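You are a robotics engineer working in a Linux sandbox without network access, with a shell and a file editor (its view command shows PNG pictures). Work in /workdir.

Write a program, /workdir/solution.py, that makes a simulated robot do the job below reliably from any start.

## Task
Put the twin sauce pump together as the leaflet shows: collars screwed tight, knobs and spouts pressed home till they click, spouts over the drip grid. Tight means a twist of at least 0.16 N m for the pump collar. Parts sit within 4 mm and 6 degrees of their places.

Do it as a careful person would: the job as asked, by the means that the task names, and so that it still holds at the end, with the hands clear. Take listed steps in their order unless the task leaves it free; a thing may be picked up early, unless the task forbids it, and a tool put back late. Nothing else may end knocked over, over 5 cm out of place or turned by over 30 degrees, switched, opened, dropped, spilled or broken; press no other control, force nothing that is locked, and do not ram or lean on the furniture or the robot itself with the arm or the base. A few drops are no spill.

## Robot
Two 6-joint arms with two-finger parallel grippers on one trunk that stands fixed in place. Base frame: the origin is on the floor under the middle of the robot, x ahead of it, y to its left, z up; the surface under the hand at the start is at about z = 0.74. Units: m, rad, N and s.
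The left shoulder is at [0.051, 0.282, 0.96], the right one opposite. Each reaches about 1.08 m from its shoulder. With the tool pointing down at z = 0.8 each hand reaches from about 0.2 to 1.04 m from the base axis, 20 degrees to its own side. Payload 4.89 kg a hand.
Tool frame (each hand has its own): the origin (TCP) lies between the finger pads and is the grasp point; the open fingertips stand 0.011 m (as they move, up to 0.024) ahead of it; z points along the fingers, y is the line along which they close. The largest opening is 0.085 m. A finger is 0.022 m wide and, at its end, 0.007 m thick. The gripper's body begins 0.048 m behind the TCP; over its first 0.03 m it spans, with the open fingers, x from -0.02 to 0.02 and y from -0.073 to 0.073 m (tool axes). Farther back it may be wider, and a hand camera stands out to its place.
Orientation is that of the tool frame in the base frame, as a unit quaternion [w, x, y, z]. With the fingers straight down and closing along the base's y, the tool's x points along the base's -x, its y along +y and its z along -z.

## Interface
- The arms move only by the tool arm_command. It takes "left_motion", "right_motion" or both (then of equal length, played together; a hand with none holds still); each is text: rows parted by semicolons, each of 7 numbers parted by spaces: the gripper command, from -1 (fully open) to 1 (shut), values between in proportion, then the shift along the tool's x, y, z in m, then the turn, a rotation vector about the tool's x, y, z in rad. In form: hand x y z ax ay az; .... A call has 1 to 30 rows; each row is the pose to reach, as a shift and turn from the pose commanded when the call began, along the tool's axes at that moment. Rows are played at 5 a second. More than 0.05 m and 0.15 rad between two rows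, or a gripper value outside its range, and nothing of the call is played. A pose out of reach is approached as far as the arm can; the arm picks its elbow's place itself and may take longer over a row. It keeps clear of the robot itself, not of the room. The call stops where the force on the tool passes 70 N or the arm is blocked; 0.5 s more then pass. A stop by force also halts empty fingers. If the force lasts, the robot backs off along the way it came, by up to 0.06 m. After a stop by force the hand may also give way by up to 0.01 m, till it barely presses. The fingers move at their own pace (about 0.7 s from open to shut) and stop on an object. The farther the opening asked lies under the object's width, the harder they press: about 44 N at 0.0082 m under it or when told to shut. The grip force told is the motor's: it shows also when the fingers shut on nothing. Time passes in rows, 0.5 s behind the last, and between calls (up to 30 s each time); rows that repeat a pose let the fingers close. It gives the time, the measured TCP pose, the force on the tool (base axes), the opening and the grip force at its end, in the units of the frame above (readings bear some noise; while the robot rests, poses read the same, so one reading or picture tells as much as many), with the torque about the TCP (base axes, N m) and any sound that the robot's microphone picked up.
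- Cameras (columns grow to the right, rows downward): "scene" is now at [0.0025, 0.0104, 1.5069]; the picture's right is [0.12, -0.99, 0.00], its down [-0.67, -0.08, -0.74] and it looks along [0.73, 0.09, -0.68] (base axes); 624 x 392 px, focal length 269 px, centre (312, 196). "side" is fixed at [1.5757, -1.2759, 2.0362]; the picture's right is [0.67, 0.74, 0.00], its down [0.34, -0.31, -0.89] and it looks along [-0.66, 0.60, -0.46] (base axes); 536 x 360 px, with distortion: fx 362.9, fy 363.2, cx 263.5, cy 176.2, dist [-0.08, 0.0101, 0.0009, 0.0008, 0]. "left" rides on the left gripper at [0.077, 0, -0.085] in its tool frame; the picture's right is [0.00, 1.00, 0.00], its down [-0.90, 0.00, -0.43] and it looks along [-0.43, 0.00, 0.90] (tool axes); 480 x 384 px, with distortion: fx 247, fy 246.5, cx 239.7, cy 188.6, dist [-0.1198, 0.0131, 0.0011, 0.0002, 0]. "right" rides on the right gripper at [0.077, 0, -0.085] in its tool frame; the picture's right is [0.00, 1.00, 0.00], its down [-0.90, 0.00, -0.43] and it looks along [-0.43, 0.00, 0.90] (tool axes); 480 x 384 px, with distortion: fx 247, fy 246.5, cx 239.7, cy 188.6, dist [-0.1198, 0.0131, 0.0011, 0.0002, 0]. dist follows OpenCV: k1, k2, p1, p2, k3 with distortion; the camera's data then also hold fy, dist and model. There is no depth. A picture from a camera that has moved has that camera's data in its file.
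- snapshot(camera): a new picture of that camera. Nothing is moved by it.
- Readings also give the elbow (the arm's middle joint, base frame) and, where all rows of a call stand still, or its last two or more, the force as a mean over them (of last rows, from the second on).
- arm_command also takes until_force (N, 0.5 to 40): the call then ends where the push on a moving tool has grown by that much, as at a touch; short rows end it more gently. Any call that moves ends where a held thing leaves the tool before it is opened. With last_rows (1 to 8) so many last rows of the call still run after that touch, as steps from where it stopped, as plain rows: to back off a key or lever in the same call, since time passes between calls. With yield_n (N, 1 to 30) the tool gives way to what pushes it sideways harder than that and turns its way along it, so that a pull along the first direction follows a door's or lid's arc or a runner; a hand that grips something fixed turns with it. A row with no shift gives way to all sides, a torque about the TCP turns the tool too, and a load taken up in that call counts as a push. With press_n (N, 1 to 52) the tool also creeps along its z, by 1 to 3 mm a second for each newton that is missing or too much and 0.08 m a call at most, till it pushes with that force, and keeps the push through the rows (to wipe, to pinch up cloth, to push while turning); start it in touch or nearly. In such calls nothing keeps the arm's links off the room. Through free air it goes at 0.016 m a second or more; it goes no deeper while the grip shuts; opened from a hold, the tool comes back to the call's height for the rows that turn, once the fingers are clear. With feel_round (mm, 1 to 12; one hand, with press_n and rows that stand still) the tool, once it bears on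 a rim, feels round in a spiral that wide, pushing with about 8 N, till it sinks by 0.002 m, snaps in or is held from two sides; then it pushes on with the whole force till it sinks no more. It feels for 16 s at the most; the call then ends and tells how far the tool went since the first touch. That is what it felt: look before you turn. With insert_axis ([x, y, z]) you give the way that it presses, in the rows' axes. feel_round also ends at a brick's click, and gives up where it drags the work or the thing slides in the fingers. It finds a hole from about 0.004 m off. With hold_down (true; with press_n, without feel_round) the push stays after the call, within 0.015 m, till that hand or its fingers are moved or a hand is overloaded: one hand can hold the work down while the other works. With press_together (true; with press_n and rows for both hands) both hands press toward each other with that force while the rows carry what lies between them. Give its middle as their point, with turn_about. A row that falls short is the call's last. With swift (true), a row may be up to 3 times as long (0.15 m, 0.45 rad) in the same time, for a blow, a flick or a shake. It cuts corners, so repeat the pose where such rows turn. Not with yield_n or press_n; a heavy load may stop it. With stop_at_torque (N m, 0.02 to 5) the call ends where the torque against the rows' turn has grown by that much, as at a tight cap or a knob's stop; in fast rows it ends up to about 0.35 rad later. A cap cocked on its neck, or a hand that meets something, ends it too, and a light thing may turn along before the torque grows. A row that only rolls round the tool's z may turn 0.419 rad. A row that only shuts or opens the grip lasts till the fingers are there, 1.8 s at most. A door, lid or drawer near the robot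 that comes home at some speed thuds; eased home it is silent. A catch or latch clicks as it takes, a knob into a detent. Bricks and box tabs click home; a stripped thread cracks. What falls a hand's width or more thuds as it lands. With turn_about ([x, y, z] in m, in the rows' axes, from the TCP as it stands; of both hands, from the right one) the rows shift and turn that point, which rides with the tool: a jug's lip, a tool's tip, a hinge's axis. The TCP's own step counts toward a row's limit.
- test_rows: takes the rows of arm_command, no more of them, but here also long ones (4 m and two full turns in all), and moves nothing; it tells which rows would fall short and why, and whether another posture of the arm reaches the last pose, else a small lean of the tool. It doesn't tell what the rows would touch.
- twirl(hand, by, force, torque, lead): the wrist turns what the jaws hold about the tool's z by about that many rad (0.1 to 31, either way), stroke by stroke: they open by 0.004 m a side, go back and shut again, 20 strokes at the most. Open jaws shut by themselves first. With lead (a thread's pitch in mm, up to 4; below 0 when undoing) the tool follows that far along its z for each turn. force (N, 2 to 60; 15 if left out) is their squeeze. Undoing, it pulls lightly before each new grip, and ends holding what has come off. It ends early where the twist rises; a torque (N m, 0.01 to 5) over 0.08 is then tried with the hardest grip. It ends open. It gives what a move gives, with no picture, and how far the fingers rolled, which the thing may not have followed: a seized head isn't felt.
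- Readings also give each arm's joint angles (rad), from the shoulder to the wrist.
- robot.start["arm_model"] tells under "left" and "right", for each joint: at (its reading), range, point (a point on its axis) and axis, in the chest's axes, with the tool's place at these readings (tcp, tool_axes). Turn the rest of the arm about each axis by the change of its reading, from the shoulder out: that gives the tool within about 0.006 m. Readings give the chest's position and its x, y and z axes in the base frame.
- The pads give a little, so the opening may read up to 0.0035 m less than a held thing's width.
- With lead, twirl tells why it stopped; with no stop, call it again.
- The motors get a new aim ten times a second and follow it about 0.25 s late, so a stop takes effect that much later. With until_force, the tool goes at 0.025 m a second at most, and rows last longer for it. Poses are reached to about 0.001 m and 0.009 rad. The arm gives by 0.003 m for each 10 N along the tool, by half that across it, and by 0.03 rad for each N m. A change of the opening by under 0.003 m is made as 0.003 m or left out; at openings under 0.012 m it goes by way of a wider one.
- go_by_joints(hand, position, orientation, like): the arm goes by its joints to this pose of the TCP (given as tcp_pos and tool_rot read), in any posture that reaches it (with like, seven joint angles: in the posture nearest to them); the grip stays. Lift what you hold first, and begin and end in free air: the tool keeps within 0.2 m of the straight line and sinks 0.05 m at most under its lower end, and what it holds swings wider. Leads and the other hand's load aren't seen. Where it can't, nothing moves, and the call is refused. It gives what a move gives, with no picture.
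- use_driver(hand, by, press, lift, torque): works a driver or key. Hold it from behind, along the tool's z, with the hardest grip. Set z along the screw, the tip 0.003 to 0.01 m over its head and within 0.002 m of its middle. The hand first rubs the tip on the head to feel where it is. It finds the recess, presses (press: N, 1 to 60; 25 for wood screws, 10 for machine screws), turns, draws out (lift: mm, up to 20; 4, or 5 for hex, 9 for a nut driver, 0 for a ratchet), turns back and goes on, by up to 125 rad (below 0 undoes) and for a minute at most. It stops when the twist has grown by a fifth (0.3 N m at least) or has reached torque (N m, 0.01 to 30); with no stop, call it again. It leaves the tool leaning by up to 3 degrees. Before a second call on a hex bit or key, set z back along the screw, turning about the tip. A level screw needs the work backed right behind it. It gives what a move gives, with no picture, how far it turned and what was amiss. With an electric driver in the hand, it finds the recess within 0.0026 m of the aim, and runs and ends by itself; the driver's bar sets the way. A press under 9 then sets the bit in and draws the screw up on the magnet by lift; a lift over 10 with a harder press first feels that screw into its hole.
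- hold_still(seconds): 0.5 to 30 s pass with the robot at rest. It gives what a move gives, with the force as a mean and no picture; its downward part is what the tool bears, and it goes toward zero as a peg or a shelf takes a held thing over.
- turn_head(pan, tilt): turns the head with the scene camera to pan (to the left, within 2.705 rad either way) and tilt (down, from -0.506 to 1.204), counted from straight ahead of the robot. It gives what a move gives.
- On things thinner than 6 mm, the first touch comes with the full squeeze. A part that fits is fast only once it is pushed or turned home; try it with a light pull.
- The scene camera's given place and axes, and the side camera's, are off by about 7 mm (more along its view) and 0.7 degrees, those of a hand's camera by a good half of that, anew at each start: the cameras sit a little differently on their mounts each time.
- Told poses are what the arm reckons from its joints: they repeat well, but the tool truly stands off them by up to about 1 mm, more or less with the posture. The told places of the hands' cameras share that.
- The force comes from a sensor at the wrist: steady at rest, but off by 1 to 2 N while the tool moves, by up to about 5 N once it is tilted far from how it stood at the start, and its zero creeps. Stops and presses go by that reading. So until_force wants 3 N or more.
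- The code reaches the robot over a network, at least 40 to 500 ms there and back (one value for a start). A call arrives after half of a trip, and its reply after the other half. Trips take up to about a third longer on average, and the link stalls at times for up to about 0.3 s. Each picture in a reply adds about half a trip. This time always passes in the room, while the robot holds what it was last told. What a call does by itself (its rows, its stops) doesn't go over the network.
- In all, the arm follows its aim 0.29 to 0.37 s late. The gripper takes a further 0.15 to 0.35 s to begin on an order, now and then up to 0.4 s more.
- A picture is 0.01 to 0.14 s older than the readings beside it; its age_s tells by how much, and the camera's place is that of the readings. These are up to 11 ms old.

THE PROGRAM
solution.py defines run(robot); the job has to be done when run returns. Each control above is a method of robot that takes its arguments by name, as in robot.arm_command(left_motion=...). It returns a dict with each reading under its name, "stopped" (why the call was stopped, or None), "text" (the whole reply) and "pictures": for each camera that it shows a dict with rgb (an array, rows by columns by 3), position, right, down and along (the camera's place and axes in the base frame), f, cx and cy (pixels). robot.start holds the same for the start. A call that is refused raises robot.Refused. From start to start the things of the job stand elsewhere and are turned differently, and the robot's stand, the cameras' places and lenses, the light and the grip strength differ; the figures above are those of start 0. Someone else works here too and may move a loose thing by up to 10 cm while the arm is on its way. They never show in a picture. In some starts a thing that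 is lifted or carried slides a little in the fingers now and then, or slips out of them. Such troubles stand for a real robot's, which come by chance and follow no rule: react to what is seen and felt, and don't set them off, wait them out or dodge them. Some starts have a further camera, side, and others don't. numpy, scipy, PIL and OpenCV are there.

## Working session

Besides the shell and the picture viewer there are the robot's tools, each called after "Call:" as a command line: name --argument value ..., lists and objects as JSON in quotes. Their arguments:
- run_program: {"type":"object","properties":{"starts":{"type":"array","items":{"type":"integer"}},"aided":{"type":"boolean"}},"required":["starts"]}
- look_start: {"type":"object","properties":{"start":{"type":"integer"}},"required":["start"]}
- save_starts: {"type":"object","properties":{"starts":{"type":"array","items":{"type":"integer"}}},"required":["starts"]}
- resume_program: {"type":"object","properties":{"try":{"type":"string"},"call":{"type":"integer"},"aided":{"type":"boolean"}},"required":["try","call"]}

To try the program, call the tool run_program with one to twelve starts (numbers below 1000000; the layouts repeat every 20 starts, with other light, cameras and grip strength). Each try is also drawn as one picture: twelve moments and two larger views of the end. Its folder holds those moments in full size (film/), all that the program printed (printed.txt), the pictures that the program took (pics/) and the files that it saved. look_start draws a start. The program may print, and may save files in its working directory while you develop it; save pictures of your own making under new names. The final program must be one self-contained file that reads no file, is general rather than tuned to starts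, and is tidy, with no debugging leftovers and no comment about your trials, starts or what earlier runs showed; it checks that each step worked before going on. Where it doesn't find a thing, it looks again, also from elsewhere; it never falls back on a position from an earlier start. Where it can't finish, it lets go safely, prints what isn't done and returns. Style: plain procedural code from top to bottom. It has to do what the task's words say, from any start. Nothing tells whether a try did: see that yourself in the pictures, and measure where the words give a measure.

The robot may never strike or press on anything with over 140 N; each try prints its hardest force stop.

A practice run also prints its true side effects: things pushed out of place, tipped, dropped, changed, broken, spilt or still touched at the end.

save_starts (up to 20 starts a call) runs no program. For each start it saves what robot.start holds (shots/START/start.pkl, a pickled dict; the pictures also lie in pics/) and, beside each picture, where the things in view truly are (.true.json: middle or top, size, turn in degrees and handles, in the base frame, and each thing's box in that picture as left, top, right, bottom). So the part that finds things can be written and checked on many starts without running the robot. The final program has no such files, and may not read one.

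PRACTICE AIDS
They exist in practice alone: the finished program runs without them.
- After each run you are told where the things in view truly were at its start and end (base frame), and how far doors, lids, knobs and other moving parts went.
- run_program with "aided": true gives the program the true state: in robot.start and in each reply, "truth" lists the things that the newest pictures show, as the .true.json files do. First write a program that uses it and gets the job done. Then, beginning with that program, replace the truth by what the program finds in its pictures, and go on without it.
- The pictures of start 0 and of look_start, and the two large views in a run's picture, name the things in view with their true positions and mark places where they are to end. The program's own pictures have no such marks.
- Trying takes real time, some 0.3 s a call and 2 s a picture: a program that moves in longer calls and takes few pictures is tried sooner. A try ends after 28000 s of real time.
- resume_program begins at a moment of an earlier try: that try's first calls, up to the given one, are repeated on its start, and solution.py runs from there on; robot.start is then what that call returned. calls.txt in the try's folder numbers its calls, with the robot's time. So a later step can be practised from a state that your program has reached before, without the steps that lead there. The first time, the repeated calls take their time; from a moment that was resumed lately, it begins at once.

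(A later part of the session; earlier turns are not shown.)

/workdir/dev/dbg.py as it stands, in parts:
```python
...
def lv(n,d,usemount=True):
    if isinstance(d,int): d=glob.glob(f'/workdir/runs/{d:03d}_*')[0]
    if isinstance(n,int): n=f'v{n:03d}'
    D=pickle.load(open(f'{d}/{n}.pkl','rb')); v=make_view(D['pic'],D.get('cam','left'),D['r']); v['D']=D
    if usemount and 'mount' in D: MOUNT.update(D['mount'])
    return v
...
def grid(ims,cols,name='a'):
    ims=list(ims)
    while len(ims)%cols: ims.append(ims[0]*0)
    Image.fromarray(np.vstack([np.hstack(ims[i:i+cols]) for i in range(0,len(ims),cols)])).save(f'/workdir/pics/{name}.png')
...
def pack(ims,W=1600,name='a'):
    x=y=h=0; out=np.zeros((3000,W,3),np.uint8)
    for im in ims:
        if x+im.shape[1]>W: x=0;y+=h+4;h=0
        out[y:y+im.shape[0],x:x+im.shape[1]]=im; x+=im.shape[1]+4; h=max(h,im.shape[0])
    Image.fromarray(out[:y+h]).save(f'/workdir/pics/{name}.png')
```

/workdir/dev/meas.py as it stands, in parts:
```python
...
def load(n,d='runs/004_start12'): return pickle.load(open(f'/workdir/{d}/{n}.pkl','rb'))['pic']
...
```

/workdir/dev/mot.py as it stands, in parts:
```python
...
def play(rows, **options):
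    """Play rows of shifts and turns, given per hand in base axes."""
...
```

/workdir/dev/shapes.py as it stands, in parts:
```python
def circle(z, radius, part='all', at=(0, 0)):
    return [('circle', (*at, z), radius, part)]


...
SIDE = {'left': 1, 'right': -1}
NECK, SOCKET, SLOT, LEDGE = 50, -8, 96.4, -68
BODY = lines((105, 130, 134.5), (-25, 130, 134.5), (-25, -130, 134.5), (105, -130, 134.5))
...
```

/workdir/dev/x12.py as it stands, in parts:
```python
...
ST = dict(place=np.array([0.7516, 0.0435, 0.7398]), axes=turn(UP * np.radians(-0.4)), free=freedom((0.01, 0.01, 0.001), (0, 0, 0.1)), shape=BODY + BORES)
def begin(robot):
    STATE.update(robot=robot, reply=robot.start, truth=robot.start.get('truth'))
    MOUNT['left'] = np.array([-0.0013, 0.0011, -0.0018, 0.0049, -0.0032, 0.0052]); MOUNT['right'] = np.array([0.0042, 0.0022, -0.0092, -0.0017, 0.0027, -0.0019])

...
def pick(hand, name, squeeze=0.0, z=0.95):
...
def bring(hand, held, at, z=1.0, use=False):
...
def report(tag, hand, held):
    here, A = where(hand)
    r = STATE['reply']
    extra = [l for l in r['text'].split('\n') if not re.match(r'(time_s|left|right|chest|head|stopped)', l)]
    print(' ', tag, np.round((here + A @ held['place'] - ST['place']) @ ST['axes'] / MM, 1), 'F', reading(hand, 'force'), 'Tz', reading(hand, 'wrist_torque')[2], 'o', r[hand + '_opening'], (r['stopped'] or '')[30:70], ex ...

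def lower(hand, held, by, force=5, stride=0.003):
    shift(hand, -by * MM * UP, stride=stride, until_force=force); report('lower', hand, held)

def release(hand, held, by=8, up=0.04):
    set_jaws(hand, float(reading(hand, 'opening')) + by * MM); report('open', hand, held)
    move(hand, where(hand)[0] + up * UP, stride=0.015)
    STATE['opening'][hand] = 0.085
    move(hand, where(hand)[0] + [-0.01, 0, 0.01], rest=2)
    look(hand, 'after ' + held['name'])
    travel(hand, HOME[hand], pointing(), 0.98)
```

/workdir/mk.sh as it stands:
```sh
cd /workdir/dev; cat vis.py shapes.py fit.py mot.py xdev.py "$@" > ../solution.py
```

View /workdir/pics/a.png

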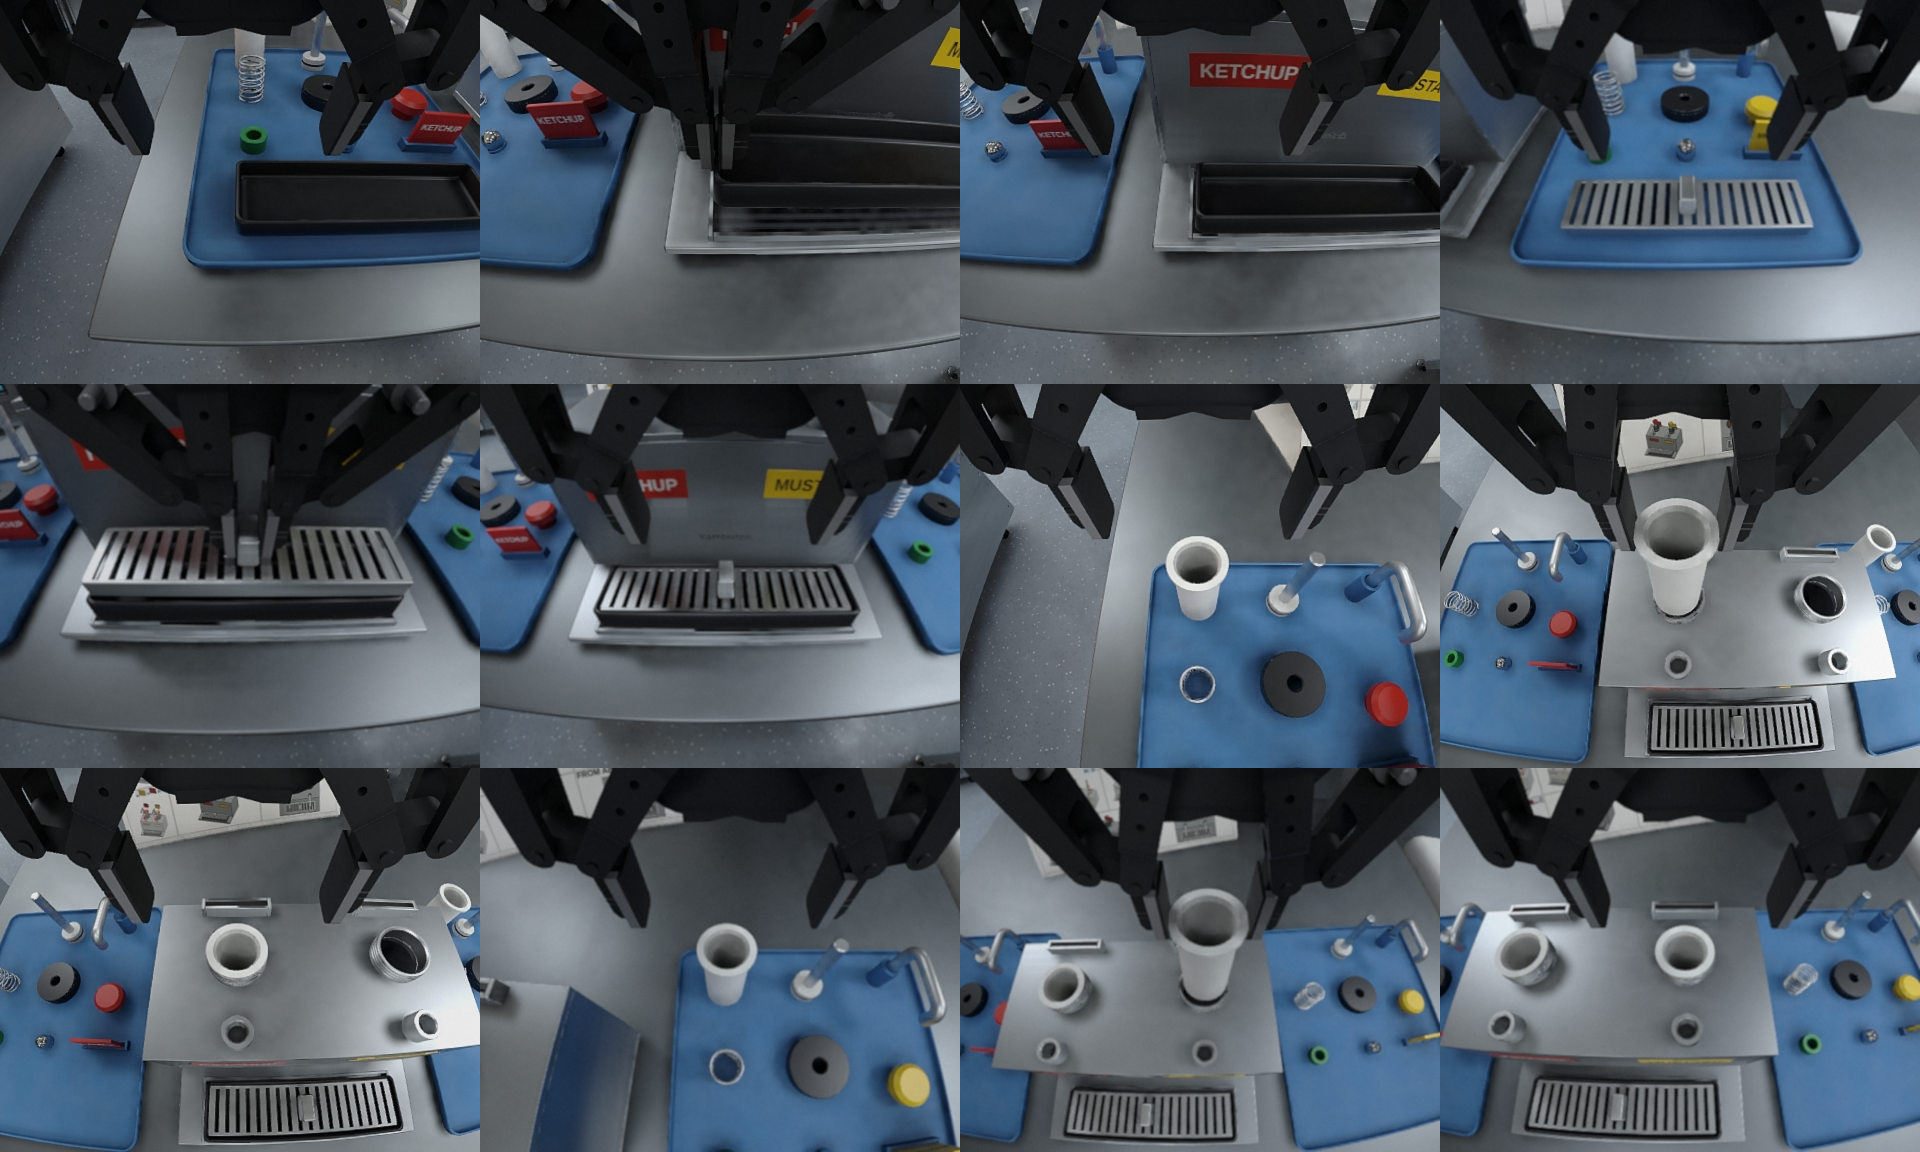

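```bash
cd /workdir/dev; python3 -c "
exec(open('dbg.py').read())
ims=[]
for n,(x0,y0,x1,y1) in ((2,(170,90,480,270)),(3,(170,120,480,280)),(5,(50,130,440,270)),(6,(80,160,420,280))):
    im=np.ascontiguousarray(lv(n,9)['rgb'][::-1,::-1])[y0:y1,x0:x1]
    im=(255*(im/255.)**0.6).astype(np.uint8)
    s=950/im.shape[1]
    ims.append(cv2.resize(im,None,fx=s,fy=s,interpolation=cv2.INTER_CUBIC))
pack(ims,1920)
"; grep -n "" ../runs/009_start12/calls.txt | sed -n 36,80p | cut -c1-200
```

```text
36:36 61.1 s arm_command
37:37 61.1 s snapshot
38:38 64.3 s arm_command
39:39 65.4 s arm_command
40:40 67.3 s arm_command
41:41 67.4 s snapshot
42:42 69.5 s arm_command
43:43 71.2 s arm_command
44:44 72.9 s arm_command
45:45 74.6 s arm_command
46:46 75.7 s arm_command
47:47 78.9 s arm_command
48:48 80.0 s arm_command
49:49 80.0 s snapshot
50:50 81.0 s arm_command
51:51 82.0 s arm_command
52:52 82.9 s arm_command
53:53 83.8 s arm_command
54:54 84.7 s arm_command
55:55 85.7 s arm_command
56:56 88.0 s arm_command
57:57 89.5 s arm_command
58:58 91.2 s arm_command
59:59 93.2 s arm_command
60:60 93.3 s snapshot
61:61 95.2 s arm_command
62:62 98.0 s arm_command
63:63 98.9 s arm_command
64:64 100.6 s arm_command
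65:65 102.5 s arm_command
66:66 102.6 s snapshot
67:67 104.6 s arm_command
68:68 106.3 s arm_command
69:69 107.2 s arm_command
70:70 108.2 s arm_command
71:71 109.1 s arm_command
72:72 110.0 s arm_command
73:73 110.9 s arm_command
74:74 112.7 s arm_command
75:75 114.4 s arm_command
76:76 115.5 s arm_command
77:77 118.4 s arm_command
78:78 119.5 s arm_command
79:79 119.6 s snapshot
80:80 120.6 s arm_command
```

View /workdir/pics/a.png

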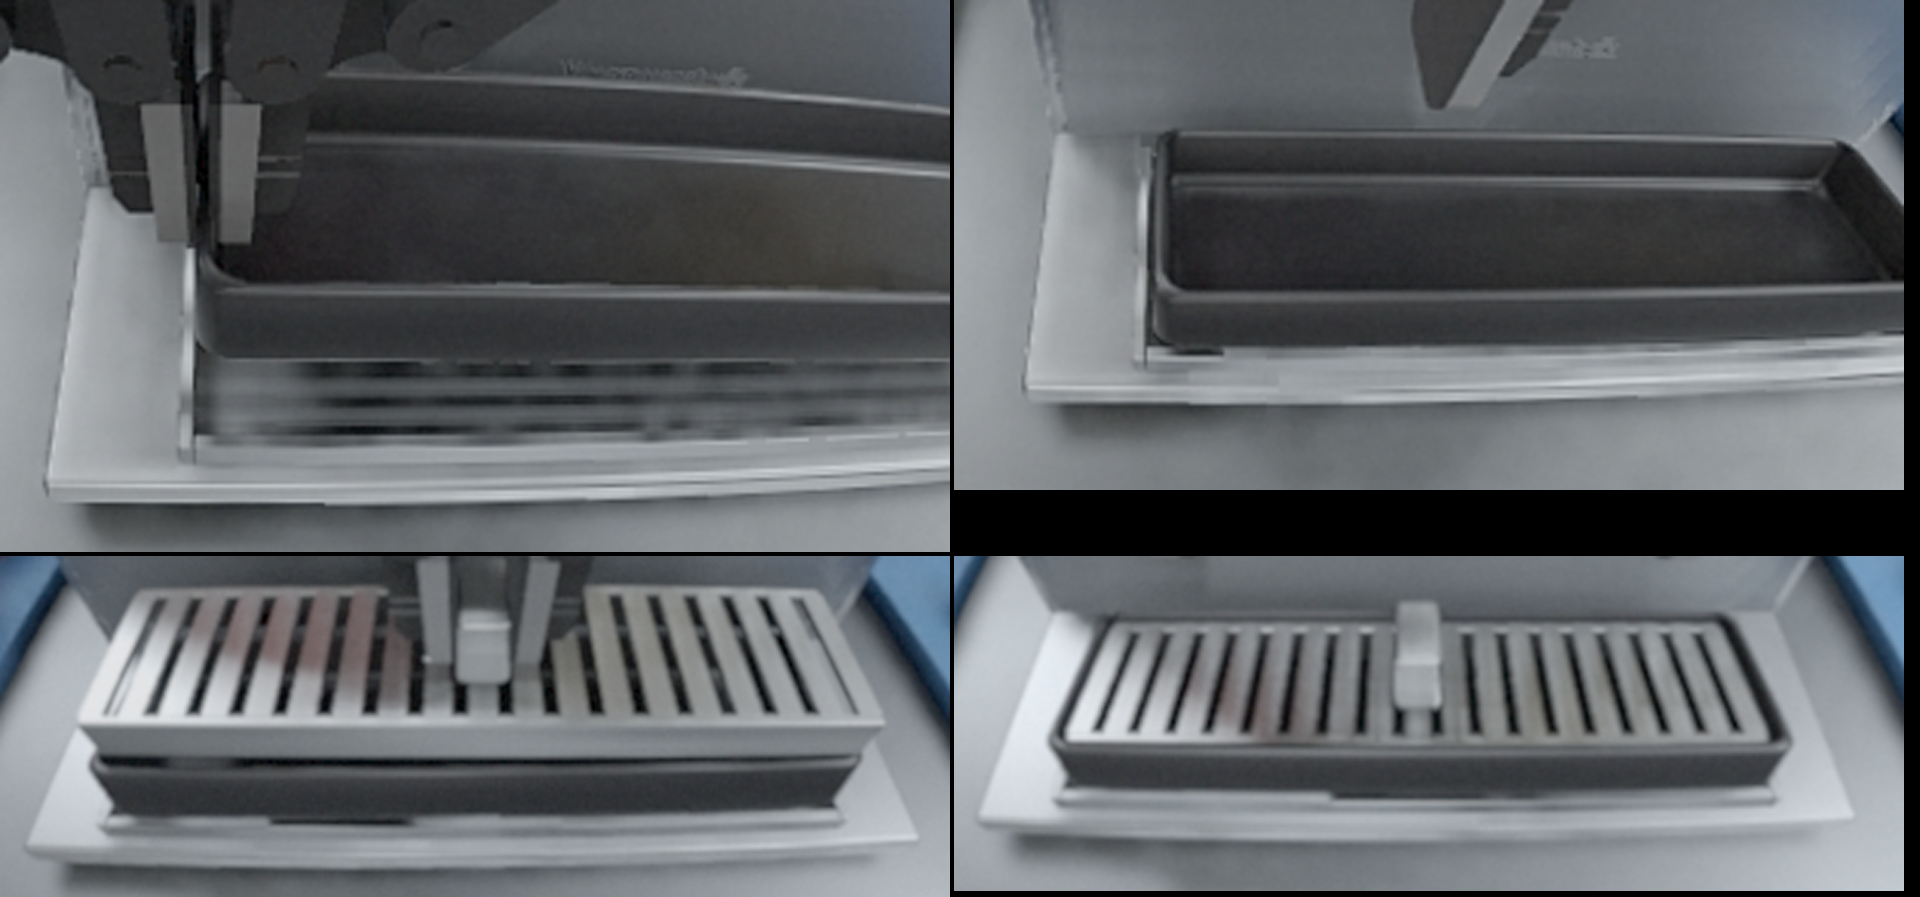

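```bash
cd /workdir/dev; cat bundle.py; ls ../runs/00[4-8]*/ | grep -c pkl; python3 -c "
exec(open('dbg.py').read())
for r in (4,5,6,7,8):
    for f in sorted(glob.glob(f'/workdir/runs/{r:03d}_*/*.pkl')):
        D=pickle.load(open(f,'rb')); print(r,f[-8:],D.get('cam'),D.get('tag'),np.round(D['pic']['position'],3),np.round(D['pic']['along'],2))
D=lv(12,9)['D']
for t in D['truth']: print(t)
"
```

```text
from dbg import *
import copy
def bundle(d,shapes,V,reaches=(4,3,2,1.5,1.5),intr=False,perview=0.0,fixed=(),verbose=True):
    keys=[k for k in d if k not in fixed]; names=list(V); cams=sorted({v['camera'] for v in V.values()})
    ex=np.zeros(3*len(cams)+6*len(names)); base={n:copy.copy(v) for n,v in V.items()}
    nk=len(keys); nc=len(cams)
    def setv(x):
        out={}
        for i,n in enumerate(names):
            v=dict(base[n]); ci=cams.index(v['camera']); e=x[nk+6*nc+3*ci:][:3]; pv=x[nk+9*nc+6*i:][:6]
            v['focal']=v['focal']+e[:2]; v['dist']=v['dist']+[e[2]/100,0,0,0,0]
            v['place']=v['place']+pv[:3]*MM; v['axes']=v['axes']@turn(pv[3:]*MM).T; out[n]=v
        return out,{c:x[nk+6*i:][:6]*MM for i,c in enumerate(cams)}
    x=np.r_[[d[k] for k in keys],np.concatenate([MOUNT[c]*1000 for c in cams]),ex]; x0=x.copy()
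    prior=np.r_[np.full(nk,1e-2),np.full(6*nc,1e-3),np.full(3*nc,1e-3 if intr else 1e6),np.tile([1,1,1,.3,.3,.3],len(names))*(3/perview**2 if perview else 1e6)]
    for reach in reaches:
        W,m=setv(x); obs={n:[] for n in names}
        for c in cams: MOUNT[c][:]=m[c]
        S=shapes({**d,**dict(zip(keys,x))})
        for name,(sh,pl,ax,vs) in S.items():
            for n in vs:
                v=W[n]; eye=(camera_pose(v)[0]-pl)@ax
                for k,el in enumerate(sh):
                    try: pts,px,nn=edge_samples(v,[el],pl,ax)
                    except ValueError: continue
                    if len(pts)==0: continue
                    off,w=find_edges(v,px,nn,reach); allp=outline([el],eye)[0]
                    idx=np.linalg.norm(allp[None]-pts[:,None],axis=2).argmin(1)
                    obs[n].append((name,k,idx,px+off[:,None]*nn,nn,w,allp,eye))
        cache={}
        def world(S,n):
            P=[]
            for name,k,idx,t,nn,w,allp,eye in obs[n]:
                sh,pl,ax,_=S[name]; key=(n,name,k,repr(sh[k]))
                if key not in cache:
                    p=outline([sh[k]],eye)[0]; cache[key]=(p if len(p)==len(allp) else allp)[idx]
                P.append(pl+cache[key]@ax.T)
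            return np.concatenate(P)
        O={n:[np.concatenate([o[j] for o in obs[n]]) for j in (3,4,5)] for n in names}
        def f(x,P=None):
            if P is None:
                S=shapes({**d,**dict(zip(keys,x))}); P={n:world(S,n) for n in names}
            W,m=setv(x)
            return np.concatenate([((project(W[n],P[n],m[W[n]['camera']])-O[n][0])*O[n][1]).sum(1)*O[n][2] for n in names]),P
        r,P=f(x); J=np.array([(f(x+1e-2*e,P if i>=nk else None)[0]-r)/1e-2 if prior[i]<1e5 else 0*r for i,e in enumerate(np.eye(len(x)))]).T
        dx=0*x
        for it in range(6):
            ww=1/(1+((r+J@dx)/(0.2*reach))**2)
            dx=-np.linalg.solve(J.T@(J*ww[:,None])+np.diag(prior),J.T@(r*ww)+prior*(x-x0))
        x+=dx
    W,m=setv(x); V.update(W); d.update(zip(keys,x))
    for c in cams: MOUNT[c][:]=m[c]
    print(' '.join(f'{k}={d[k]:.1f}' for k in keys)); print('mount',x[nk:nk+6*nc].round(2),'intr',x[nk+6*nc:nk+9*nc].round(2),'med',np.median(abs(r)).round(3))
    if perview and verbose:
        for i,n in enumerate(names): print('  ',n,x[nk+9*nc+6*i:][:6].round(1))
    return shapes(d)
C=lambda z,r,p='all',c=(0,0):('circle',(*c,z),r,p)
W=lambda z0,z1,r,c=(0,0):('tube',(*c,z0),(*c,z1),r)
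def L(*p,n=None): return [('line',a,b)+((n,) if n else ()) for a,b in zip(p,p[1:])]
def rect(u0,u1,v0,v1,z): return L((u0,v0,z),(u1,v0,z),(u1,v1,z),(u0,v1,z),(u0,v0,z))
48
4 llar.pkl None None [0.763 0.359 0.894] [ 0.43 -0.   -0.9 ]
4 _top.pkl None None [0.863 0.439 0.964] [ 0.24  0.   -0.97]
4 ront.pkl None None [0.654 0.049 0.951] [ 0.86 -0.   -0.5 ]
4 grid.pkl None None [ 0.598 -0.264  0.904] [ 0.52 -0.   -0.86]
4 rid2.pkl None None [ 0.622 -0.365  0.866] [ 0.4   0.63 -0.66]
4 knob.pkl None None [0.694 0.279 0.864] [ 0.71 -0.   -0.7 ]
4 nob2.pkl None None [0.78  0.152 0.854] [ 0.14  0.8  -0.59]
4 leaf.pkl None None [0.928 0.06  0.992] [ 0.93 -0.   -0.36]
4 edge.pkl None None [0.721 0.08  0.985] [ 0.34 -0.   -0.94]
4 dge2.pkl None None [0.693 0.099 0.877] [ 0.68  0.   -0.74]
4 /pan.pkl None None [0.598 0.354 0.895] [ 0.52  0.   -0.86]
4 nger.pkl None None [0.752 0.379 0.893] [ 0.84 -0.   -0.55]
4 ring.pkl None None [0.692 0.409 0.876] [ 0.42 -0.   -0.91]
4 ideL.pkl None None [0.845 0.308 0.967] [ 0.13 -0.8  -0.59]
4 deL2.pkl None None [0.747 0.256 0.929] [ 0.27 -0.54 -0.8 ]
4 pout.pkl None None [0.796 0.27  0.904] [ 0.68  0.   -0.74]
4 side.pkl None None [0.888 0.44  0.917] [ 0.05 -0.78 -0.63]
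4 _top.pkl None None [0.852 0.269 0.96 ] [ 0.24  0.   -0.97]
4 ring.pkl None None [0.722 0.429 0.852] [ 0.78  0.   -0.63]
4 stub.pkl None None [0.75  0.113 0.948] [ 0.87  0.   -0.5 ]
4 op_l.pkl None None [0.822 0.11  1.036] [ 0.43  0.   -0.9 ]
4 op_m.pkl None None [0.774 0.026 1.064] [ 0.42 -0.   -0.91]
4 op_r.pkl None None [ 0.812 -0.011  1.009] [ 0.64  0.   -0.77]
4 tray.pkl None None [0.758 0.354 1.047] [ 0.14  0.   -0.99]
5 12/a.pkl None None [0.675 0.113 1.043] [ 0.43 -0.   -0.9 ]
6 v001.pkl left  [0.725 0.368 1.064] [ 0.43  0.01 -0.9 ]
6 v002.pkl left  [0.773 0.309 0.974] [ 0.26  0.33 -0.9 ]
6 v003.pkl left  [0.774 0.43  0.974] [ 0.26 -0.34 -0.9 ]
6 v004.pkl left  [0.765 0.369 0.964] [ 0.43 -0.   -0.9 ]
6 v005.pkl right  [ 0.724 -0.241  1.064] [ 0.43  0.   -0.9 ]
6 v006.pkl right  [ 0.772 -0.301  0.973] [ 0.27  0.34 -0.9 ]
6 v007.pkl right  [ 0.773 -0.181  0.974] [ 0.27 -0.33 -0.91]
6 v008.pkl right  [ 0.764 -0.24   0.964] [ 0.43  0.   -0.9 ]
6 v009.pkl left  [0.66  0.054 1.018] [ 0.68  0.   -0.74]
6 v010.pkl left  [0.64  0.043 1.045] [ 0.43  0.   -0.9 ]
8 v001.pkl left cal [0.724 0.37  1.064] [ 0.43 -0.   -0.9 ]
8 v002.pkl left cal [0.775 0.309 0.975] [ 0.26  0.34 -0.9 ]
8 v003.pkl left cal [0.774 0.429 0.974] [ 0.26 -0.34 -0.9 ]
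8 v004.pkl left cal [0.764 0.37  0.965] [ 0.43 -0.   -0.9 ]
8 v005.pkl right cal [ 0.723 -0.24   1.064] [ 0.43 -0.   -0.9 ]
8 v006.pkl right cal [ 0.773 -0.301  0.974] [ 0.27  0.34 -0.9 ]
8 v007.pkl right cal [ 0.773 -0.179  0.974] [ 0.27 -0.34 -0.9 ]
8 v008.pkl right cal [ 0.763 -0.24   0.964] [ 0.43 -0.   -0.9 ]
8 v009.pkl left station [0.662 0.084 1.018] [ 0.68  0.   -0.74]
8 v010.pkl left station [0.709 0.108 1.065] [ 0.43 -0.   -0.9 ]
8 v011.pkl left station [0.709 0.109 1.014] [ 0.43 -0.   -0.9 ]
8 v012.pkl right station [ 0.708 -0.021  1.064] [ 0.43  0.   -0.9 ]
8 v013.pkl right station [ 0.709 -0.02   1.014] [ 0.43  0.   -0.9 ]
{'name': 'sauce pump station', 'centre': [0.751, 0.044, 0.815], 'size': [0.26, 0.21, 0.151], 'yaw': -90.0, 'tilt': 0, 'foot_top_z': [0.74, 0.891]}
{'name': 'pump cylinder', 'centre': [0.801, 0.109, 0.848], 'size': [0.044, 0.044, 0.088], 'yaw': -89.0, 'tilt': 0, 'foot_top_z': [0.804, 0.892]}
{'name': 'valve ball', 'centre': [0.75, 0.355, 0.753], 'size': [0.019, 0.019, 0.019], 'yaw': -90.0, 'tilt': 0, 'foot_top_z': [0.744, 0.763]}
{'name': 'pump spring', 'centre': [0.83, 0.44, 0.766], 'size': [0.028, 0.028, 0.045], 'yaw': -90.0, 'tilt': 0, 'foot_top_z': [0.744, 0.789]}
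{'name': 'pump plunger', 'centre': [0.91, 0.355, 0.791], 'size': [0.03, 0.03, 0.095], 'yaw': -90.0, 'tilt': 0, 'foot_top_z': [0.744, 0.839]}
{'name': 'portion ring', 'centre': [0.75, 0.44, 0.751], 'size': [0.024, 0.024, 0.014], 'yaw': -90.0, 'tilt': 0, 'foot_top_z': [0.744, 0.758]}
{'name': 'ketchup sign', 'centre': [0.75, 0.27, 0.765], 'size': [0.05, 0.004, 0.042], 'yaw': -90.0, 'tilt': 0, 'foot_top_z': [0.744, 0.786]}
{'name': 'pump cylinder', 'centre': [0.801, -0.02, 0.848], 'size': [0.044, 0.044, 0.088], 'yaw': -90.0, 'tilt': 0, 'foot_top_z': [0.804, 0.892]}
{'name': 'valve ball', 'centre': [0.751, -0.261, 0.753], 'size': [0.019, 0.019, 0.019], 'yaw': -87.0, 'tilt': 0, 'foot_top_z': [0.744, 0.763]}
{'name': 'pump spring', 'centre': [0.826, -0.172, 0.766], 'size': [0.028, 0.028, 0.045], 'yaw': -87.0, 'tilt': 0, 'foot_top_z': [0.744, 0.789]}
{'name': 'pump plunger', 'centre': [0.911, -0.252, 0.791], 'size': [0.03, 0.03, 0.095], 'yaw': -87.0, 'tilt': 0, 'foot_top_z': [0.744, 0.839]}
{'name': 'portion ring', 'centre': [0.746, -0.176, 0.751], 'size': [0.024, 0.024, 0.014], 'yaw': -87.0, 'tilt': 0, 'foot_top_z': [0.744, 0.758]}
{'name': 'mustard sign', 'centre': [0.755, -0.346, 0.765], 'size': [0.05, 0.004, 0.042], 'yaw': -87.0, 'tilt': 0, 'foot_top_z': [0.744, 0.786]}
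{'name': 'drip pan', 'centre': [0.681, 0.044, 0.768], 'size': [0.2, 0.056, 0.02], 'yaw': -90.0, 'tilt': 7, 'foot_top_z': [0.754, 0.781]}
{'name': 'drip grid', 'centre': [0.684, 0.045, 0.777], 'size': [0.19, 0.047, 0.032], 'yaw': -90.0, 'tilt': 7, 'foot_top_z': [0.758, 0.796]}
{'name': 'pump collar', 'centre': [0.83, 0.355, 0.752], 'size': [0.056, 0.056, 0.016], 'yaw': -90.0, 'tilt': 0, 'foot_top_z': [0.744, 0.76]}
```

```bash
cd /workdir/dev
cat > e8.py <<'E'

def push(hand, held, n=5, **kw):
    play({hand: np.zeros((kw.pop('rows', 6), 6))}, press_n=n, **kw); report('press %g' % n, hand, held)

def run(robot):
    begin(robot)
    ST['shape'] = BODY + circle(152, 22.2, 'all', (NECK, 65)) + circle(152, 22.2, 'all', (NECK, -65))
    for hand in SIDE:
        held = pick(hand, 'ball')
        bring(hand, held, (NECK, 65 * SIDE[hand], 160), 0.96); lower(hand, held, 12.5); release(hand, held)
    for hand in SIDE:
        held = pick(hand, 'spring')
        bring(hand, held, (NECK, 65 * SIDE[hand], 158), 0.98); lower(hand, held, 15); lower(hand, held, 23); release(hand, held)
    for hand in SIDE:
        held = pick(hand, 'plunger')
        bring(hand, held, (NECK, 65 * SIDE[hand], 158), 1.0); lower(hand, held, 15); lower(hand, held, 40, 4); push(hand, held, 5); release(hand, held)
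E
cd ..; sh mk.sh x12.py e8.py
```

```text
(no output)
```

Call:
resume_program --try "009_start12" --call 113 --aided true

```text
start 12: the program ran to its end; ended at 374 s after 145 calls; force stops 0; side effects: none; picture: runs/010_start12/film.png
truly, at the start (base frame, m): sauce pump station middle [0.877, 0.049, 0.815], turned -93.0 degrees; pump cylinder middle [0.91, 0.44, 0.788], turned -90.0 degrees; valve ball middle [0.75, 0.355, 0.753], turned -90.0 degrees; pump spring middle [0.83, 0.44, 0.766], turned -90.0 degrees; pump plunger middle [0.91, 0.355, 0.791], turned -90.0 degrees; portion ring middle [0.75, 0.44, 0.751], turned -90.0 degrees; ketchup sign middle [0.75, 0.27, 0.765], turned -90.0 degrees; pump cylinder middle [0.906, -0.167, 0.788], turned -87.0 degrees; valve ball middle [0.751, -0.261, 0.753], turned -87.0 degrees; pump spring middle [0.826, -0.172, 0.766], turned -87.0 degrees; pump plunger middle [0.911, -0.252, 0.791], turned -87.0 degrees; portion ring middle [0.746, -0.176, 0.751], turned -87.0 degrees; mustard sign middle [0.755, -0.346, 0.765], turned -87.0 degrees; drip pan middle [0.685, 0.355, 0.754], turned -90.0 degrees; drip grid middle [0.686, -0.264, 0.76], turned -87.0 degrees; pump collar middle [0.83, 0.355, 0.752], turned -90.0 degrees
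truly, at the end (base frame, m): sauce pump station middle [0.751, 0.044, 0.815], turned -90.0 degrees; pump cylinder middle [0.742, 0.195, 0.76], turned 105.0 degrees; pump plunger middle [0.803, 0.124, 0.847], turned -89.0 degrees; portion ring middle [0.75, 0.44, 0.751], turned -90.0 degrees; ketchup sign middle [0.752, 0.27, 0.765], turned -90.0 degrees; pump cylinder middle [0.906, -0.167, 0.788], turned -87.0 degrees; pump spring middle [0.814, 0.013, 0.768], turned 122.0 degrees; pump plunger middle [0.779, 0.003, 0.765], turned 178.0 degrees; portion ring middle [0.746, -0.176, 0.751], turned -87.0 degrees; mustard sign middle [0.755, -0.345, 0.765], turned -87.0 degrees; drip pan middle [0.681, 0.044, 0.768], turned -90.0 degrees; drip grid middle [0.684, 0.045, 0.777], turned -90.0 degrees; pump collar middle [0.83, 0.355, 0.752], turned -90.0 degrees; red pump knob middle [0.807, 0.27, 0.756], turned -90.0 degrees; pump spout middle [0.89, 0.27, 0.785], turned -90.0 degrees; pump collar middle [0.831, -0.256, 0.752], turned -87.0 degrees
0.1 -1.  -0.7] T [0.1  0.02 0.  ] o 0.0189 g 38.3  
 station [752.9  44.7 739.2] [ 0.    0.   -0.23] match 0.38 441
 in hand [0.7 0.  0.4] [-0.   0.5 -0. ] 0.23 13
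  lower [ 50.5 -65.  147.1] F [-0.4  0.2  0.3] Tz 0.01 o 0.0189  
  open [ 50.5 -65.  147. ] F [-0.3  0.2  0.9] Tz 0.01 o 0.0274  ['heard: thud']
 shut [831.4 438.6 801.3] F [-0.8  0.1  0.2] T [-0.04 -0.1   0.02] o 0.0278 g 38.8  
 lifted [831.  438.6 835.9] F [-0.3  0.2 -0.5] T [-0.03 -0.05  0.01] o 0.0278 g 39.0  
 station [751.9  43.3 739.7] [ 0.    0.   -0.69] match 0.45 359
 in hand [ 1.3 -0.2 -0. ] [0.1 0.8 0. ] 0.6 37
  lower [ 49.7  65.5 143.5] F [-0.5 -0.4 -0.5] Tz 0.02 o 0.0278  
  lower [ 50.5  65.4 120.7] F [0.2 0.  0.3] Tz 0.03 o 0.0278  
  open [ 50.5  65.3 120.7] F [-0.1  0.   0.3] Tz 0.02 o 0.0363  ['heard: thud']
 shut [ 826.4 -171.5  800.5] F [ 0.5 -0.6  0. ] T [0.06 0.08 0.03] o 0.0278 g 39.1  
 lifted [ 826.3 -171.6  836. ] F [ 0.4 -0.5 -0.8] T [ 0.03  0.05 -0.01] o 0.0278 g 39.1  
 station [751.3  44.6 739.4] [ 0.    0.   -0.31] match 0.36 527
 in hand [ 1.3  0.1 -0.5] [-0.   0.7  0. ] 0.65 31
  lower [ 49.9 -65.1 142.4] F [-0.2 -0.2 -0.7] Tz 0.04 o 0.0278  
  lower [ 49.7 -65.  119.8] F [ 0.3 -0.6  0.2] Tz 0.03 o 0.0278  
  open [ 49.7 -65.  119.9] F [ 0.3 -0.8  0.1] Tz 0.03 o 0.0363  
plunger [911.1 353.2 744. ] [0. 0. 0.] match 0.52 130
 shut [911.1 353.3 841.3] F [-0.1  0.3 -0.9] T [ 0.03 -0.02  0.03] o 0.0118 g 39.1  
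 lifted [911.  353.4 876.4] F [-0.4  0.1 -1. ] T [-0.01 -0.05  0.  ] o 0.0118 g 38.3  
 station [752.3  43.2 739.8] [ 0.    0.   -0.71] match 0.52 602
 in hand [ 0.7 -0.3 -0.3] [0.2 0.5 0. ] 0.68 76
  lower [ 50.5  65.3 143.1] F [-0.3 -0.4 -1.7] Tz 0.03 o 0.0118  
  lower [ 50.2  65.3 103.2] F [-0.7  0.5 -0.1] Tz 0.02 o 0.0118  
  press 5 [50.5 65.4 91.1] F [-0.4  0.3 -0.7] Tz 0.01 o 0.0118  
  open [50.4 65.4 91.1] F [-0.3  0.3 -0.3] Tz 0.02 o 0.0204  
plunger [ 910.9 -252.1  744. ] [0. 0. 3.] match 0.42 129
 shut [ 910.8 -252.3  840.4] F [-0.4 -0.5  0.2] T [ 0.03 -0.06  0.04] o 0.0118 g 38.7  
 lifted [ 910.6 -252.2  875.5] F [ 0.  -0.4 -0.5] T [ 0.04 -0.02  0.  ] o 0.0118 g 38.2  
 station [751.7  44.6 739.5] [ 0.    0.   -0.17] match 0.43 601
 in hand [-0.2  0.3  0.2] [-0.1 -0.2 -0. ] 0.6 77
  lower [ 50.2 -64.6 143.3] F [ 0.3 -0.5  0.2] Tz 0.05 o 0.0118  
  lower [ 50.3 -64.6 103. ] F [ 0.8 -0.6  0.2] Tz 0.03 o 0.0118  
  press 5 [ 49.9 -64.9  91.4] F [ 0.1 -1.  -0.3] Tz 0.02 o 0.0118  
  open [ 49.9 -64.9  91.4] F [ 0.2 -0.9  0.2] Tz 0.03 o 0.0204
```

```bash
cd /workdir; tail -2 runs/009_start12/calls.txt; head -8 runs/010_start12/printed.txt
```

```text
150 219.2 s arm_command
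151 220.1 s arm_command
 shut [752.  354.1 774.8] F [-0.1  0.2  0. ] T [ 0.05 -0.02  0.03] o 0.0189 g 38.7  
 lifted [751.2 352.9 809.2] F [ 0.   0.4 -1.4] T [-0.06  0.    0.02] o 0.0189 g 39.0  
 station [751.7  43.6 739. ] [ 0.    0.   -0.64] match 0.48 276
 in hand [-0.3 -0.1 -0.4] [ 0.  -0.2 -0. ] 0.25 24
  lower [ 49.6  64.8 147.1] F [ 0.1  0.3 -0.8] Tz 0.02 o 0.0189  
  open [ 49.7  65.  147.3] F [-0.5 -0.5 -0.4] Tz 0.02 o 0.0274  ['heard: thud']
 shut [ 750.8 -260.5  773.8] F [ 0.3 -1.2  0.6] T [0.02 0.06 0.05] o 0.0189 g 39.0  
 lifted [ 751.  -260.2  809.2] F [ 0.1 -1.  -0.7] T [0.1  0.02 0.  ] o 0.0189 g 38.3  
```

Call:
resume_program --try "009_start12" --call 151 --aided true

```text
start 12: the program ran to its end; ended at 449 s after 166 calls; force stops 0; side effects: none; picture: runs/011_start12/film.png
truly, at the start (base frame, m): sauce pump station middle [0.877, 0.049, 0.815], turned -93.0 degrees; pump cylinder middle [0.91, 0.44, 0.788], turned -90.0 degrees; valve ball middle [0.75, 0.355, 0.753], turned -90.0 degrees; pump spring middle [0.83, 0.44, 0.766], turned -90.0 degrees; pump plunger middle [0.91, 0.355, 0.791], turned -90.0 degrees; portion ring middle [0.75, 0.44, 0.751], turned -90.0 degrees; ketchup sign middle [0.75, 0.27, 0.765], turned -90.0 degrees; pump cylinder middle [0.906, -0.167, 0.788], turned -87.0 degrees; valve ball middle [0.751, -0.261, 0.753], turned -87.0 degrees; pump spring middle [0.826, -0.172, 0.766], turned -87.0 degrees; pump plunger middle [0.911, -0.252, 0.791], turned -87.0 degrees; portion ring middle [0.746, -0.176, 0.751], turned -87.0 degrees; mustard sign middle [0.755, -0.346, 0.765], turned -87.0 degrees; drip pan middle [0.685, 0.355, 0.754], turned -90.0 degrees; drip grid middle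 [0.686, -0.264, 0.76], turned -87.0 degrees; pump collar middle [0.83, 0.355, 0.752], turned -90.0 degrees
truly, at the end (base frame, m): sauce pump station middle [0.751, 0.044, 0.815], turned -90.0 degrees; pump cylinder middle [0.801, 0.108, 0.848], turned -89.0 degrees; pump plunger middle [0.802, 0.108, 0.9], turned -90.0 degrees; portion ring middle [0.75, 0.44, 0.751], turned -90.0 degrees; ketchup sign middle [0.75, 0.27, 0.765], turned -90.0 degrees; pump cylinder middle [0.801, -0.02, 0.848], turned -90.0 degrees; pump spring middle [0.8, -0.019, 0.83], turned -90.0 degrees; pump plunger middle [0.802, -0.02, 0.9], turned -90.0 degrees; portion ring middle [0.746, -0.176, 0.751], turned -87.0 degrees; mustard sign middle [0.755, -0.346, 0.765], turned -87.0 degrees; drip pan middle [0.681, 0.044, 0.768], turned -90.0 degrees; drip grid middle [0.684, 0.045, 0.777], turned -90.0 degrees; pump collar middle [0.83, 0.355, 0.752], turned -90.0 degrees; red pump knob middle [0.807, 0.27, 0.756], turned -90.0 degrees; pump spout middle [0.889, 0.27, 0.785], turned -90.0 degrees; pump collar middle [0.831, -0.256, 0.752], turned -87.0 degrees
.3] [ 0.    0.   -0.27] match 0.39 447
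 in hand [ 0.3 -0.   0.2] [ 0.   0.2 -0. ] 0.4 13
  lower [ 50.1 -65.  148.7] F [-0.1 -0.8  1. ] Tz 0.02 o 0.0189  
  open [ 50.  -65.1 148.3] F [-0.4 -0.9  0. ] Tz 0.03 o 0.0274  ['heard: thud']
 shut [831.4 438.7 800.8] F [-0.5 -0.2  0.1] T [ 0.02 -0.05  0.03] o 0.0278 g 38.6  
 lifted [832.2 438.5 835.7] F [-0.1 -0.5 -1. ] T [ 0.05 -0.01  0.  ] o 0.0278 g 38.9  
 station [752.4  43.7 738.2] [ 0.    0.   -0.56] match 0.55 523
 in hand [0.9 0.3 0.2] [-0.   0.5 -0. ] 0.51 38
  lower [ 49.9  65.  142.9] F [ 0.3  0.  -0.5] Tz 0.03 o 0.0278  
  lower [ 50.   64.8 121.2] F [ 0.4 -0.1  1.9] Tz 0.01 o 0.0278  
  open [ 50.   64.8 120.5] F [-0.6  0.3  0.7] Tz 0.03 o 0.0355  
 shut [ 826.2 -171.6  801.3] F [-0.5 -0.4  0.5] T [ 0.02 -0.07  0.03] o 0.0278 g 38.2  
 lifted [ 826.3 -171.4  836. ] F [ 0.  -0.6 -0.7] T [ 0.05  0.   -0.02] o 0.0278 g 38.9  
 station [752.3  44.2 738.8] [ 0.    0.   -0.39] match 0.35 531
 in hand [ 0.9 -0.2  0.3] [0.1 0.5 0. ] 0.37 37
  lower [ 50.4 -65.  143. ] F [-0.3 -0.1  0.1] Tz 0.03 o 0.0278  
  lower [ 50.6 -64.9 120. ] F [-0.1 -0.7  0.8] Tz 0.03 o 0.0278  
  open [ 50.6 -64.9 120. ] F [ 0.2 -0.7  0.5] Tz 0.04 o 0.0363  
plunger [911.2 353.4 744. ] [0. 0. 0.] match 0.5 130
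 shut [911.7 353.3 840.9] F [-0.6  0.3 -0.7] T [ 0.01 -0.07  0.  ] o 0.0118 g 38.5  
 lifted [911.6 353.2 875.7] F [-0.4 -0.2 -1.1] T [ 0.04 -0.04  0.02] o 0.0118 g 38.6  
 station [752.   43.3 739.7] [ 0.    0.   -0.69] match 0.58 442
 in hand [ 0.7 -0.6 -0.6] [0.2 0.4 0. ] 0.55 76
  lower [ 50.1  65.1 143.1] F [ 0.1 -0.1 -0.2] Tz 0.04 o 0.0118  
  lower [ 50.5  64.7 113.2] F [ 0.4  0.  -0.1] Tz 0.02 o 0.0118  the force on the tool changed by as muc 
  press 5 [ 50.6  64.7 113.1] F [ 0.  -0.2  3.3] Tz 0.02 o 0.0118  
  open [ 50.4  64.7 113.1] F [ 0.2 -0.4 -0.3] Tz 0.02 o 0.0204  
plunger [ 910.4 -252.   744. ] [0. 0. 3.] match 0.41 129
 shut [ 910.1 -252.5  840.6] F [ 0.2 -0.2  0.6] T [-0.01 -0.01  0.02] o 0.0118 g 38.7  
 lifted [ 911.  -252.2  875.6] F [-0.3 -1.2 -1.2] T [ 0.14 -0.03  0.  ] o 0.0118 g 38.8  
 station [752.2  44.8 739.3] [ 0.    0.   -0.02] match 0.44 602
 in hand [ 0.3  0.2 -0.2] [-0.1  0.3  0. ] 0.45 76
  lower [ 49.5 -65.1 143.2] F [ 0.1 -1.  -0.2] Tz 0.02 o 0.0118  
  lower [ 49.8 -65.4 113.9] F [-0.1 -0.7  1.1] Tz 0.03 o 0.0118 : the force on the tool changed by as mu 
  press 5 [ 49.8 -65.3 113.9] F [-0.6 -0.6  4.6] Tz 0.04 o 0.0118  
  open [ 49.8 -65.3 113.9] F [ 0.1 -0.8  0.8] Tz 0.03 o 0.0204
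```

```bash
cd /workdir/dev; head -12 ../runs/011_start12/printed.txt; tail -1 ../runs/011_start12/calls.txt; python3 -c "
exec(open('dbg.py').read())
ims=[np.ascontiguousarray(lv(n,11)['rgb'][::-1,::-1]) for n in (1,2,3,4,7,8,9,12,13,14,15,18)]
grid(ims,4)
"
```

```text
 shut [751.7 354.2 773.7] F [0.2 2.  0.3] T [0.04 0.   0.01] o 0.0189 g 38.3  
 lifted [750.8 353.5 808.5] F [-0.1 -0.1 -1.3] T [ 0.01  0.01 -0.01] o 0.0189 g 38.7  
 station [751.8  43.5 738.7] [ 0.    0.   -0.69] match 0.57 277
 in hand [ 1.2 -0.2  0.6] [ 0.   0.8 -0. ] 0.58 13
  lower [ 50.7  65.5 148.1] F [-0.4  0.   2.2] Tz 0.04 o 0.0189  
  open [ 50.5  65.5 147.7] F [-0.9  0.7  1.6] Tz 0.02 o 0.0274  
 shut [ 750.9 -260.7  773.8] F [-0.2  0.   0.7] T [0.01 0.   0.02] o 0.0189 g 39.5  
 lifted [ 750.8 -260.9  808.6] F [-0.4  0.1 -0.8] T [-0.05 -0.07  0.  ] o 0.0189 g 38.8  
 station [752.6  44.  738.3] [ 0.    0.   -0.27] match 0.39 447
 in hand [ 0.3 -0.   0.2] [ 0.   0.2 -0. ] 0.4 13
  lower [ 50.1 -65.  148.7] F [-0.1 -0.8  1. ] Tz 0.02 o 0.0189  
  open [ 50.  -65.1 148.3] F [-0.4 -0.9  0. ] Tz 0.03 o 0.0274  ['heard: thud']
317 449.4 s arm_command
```

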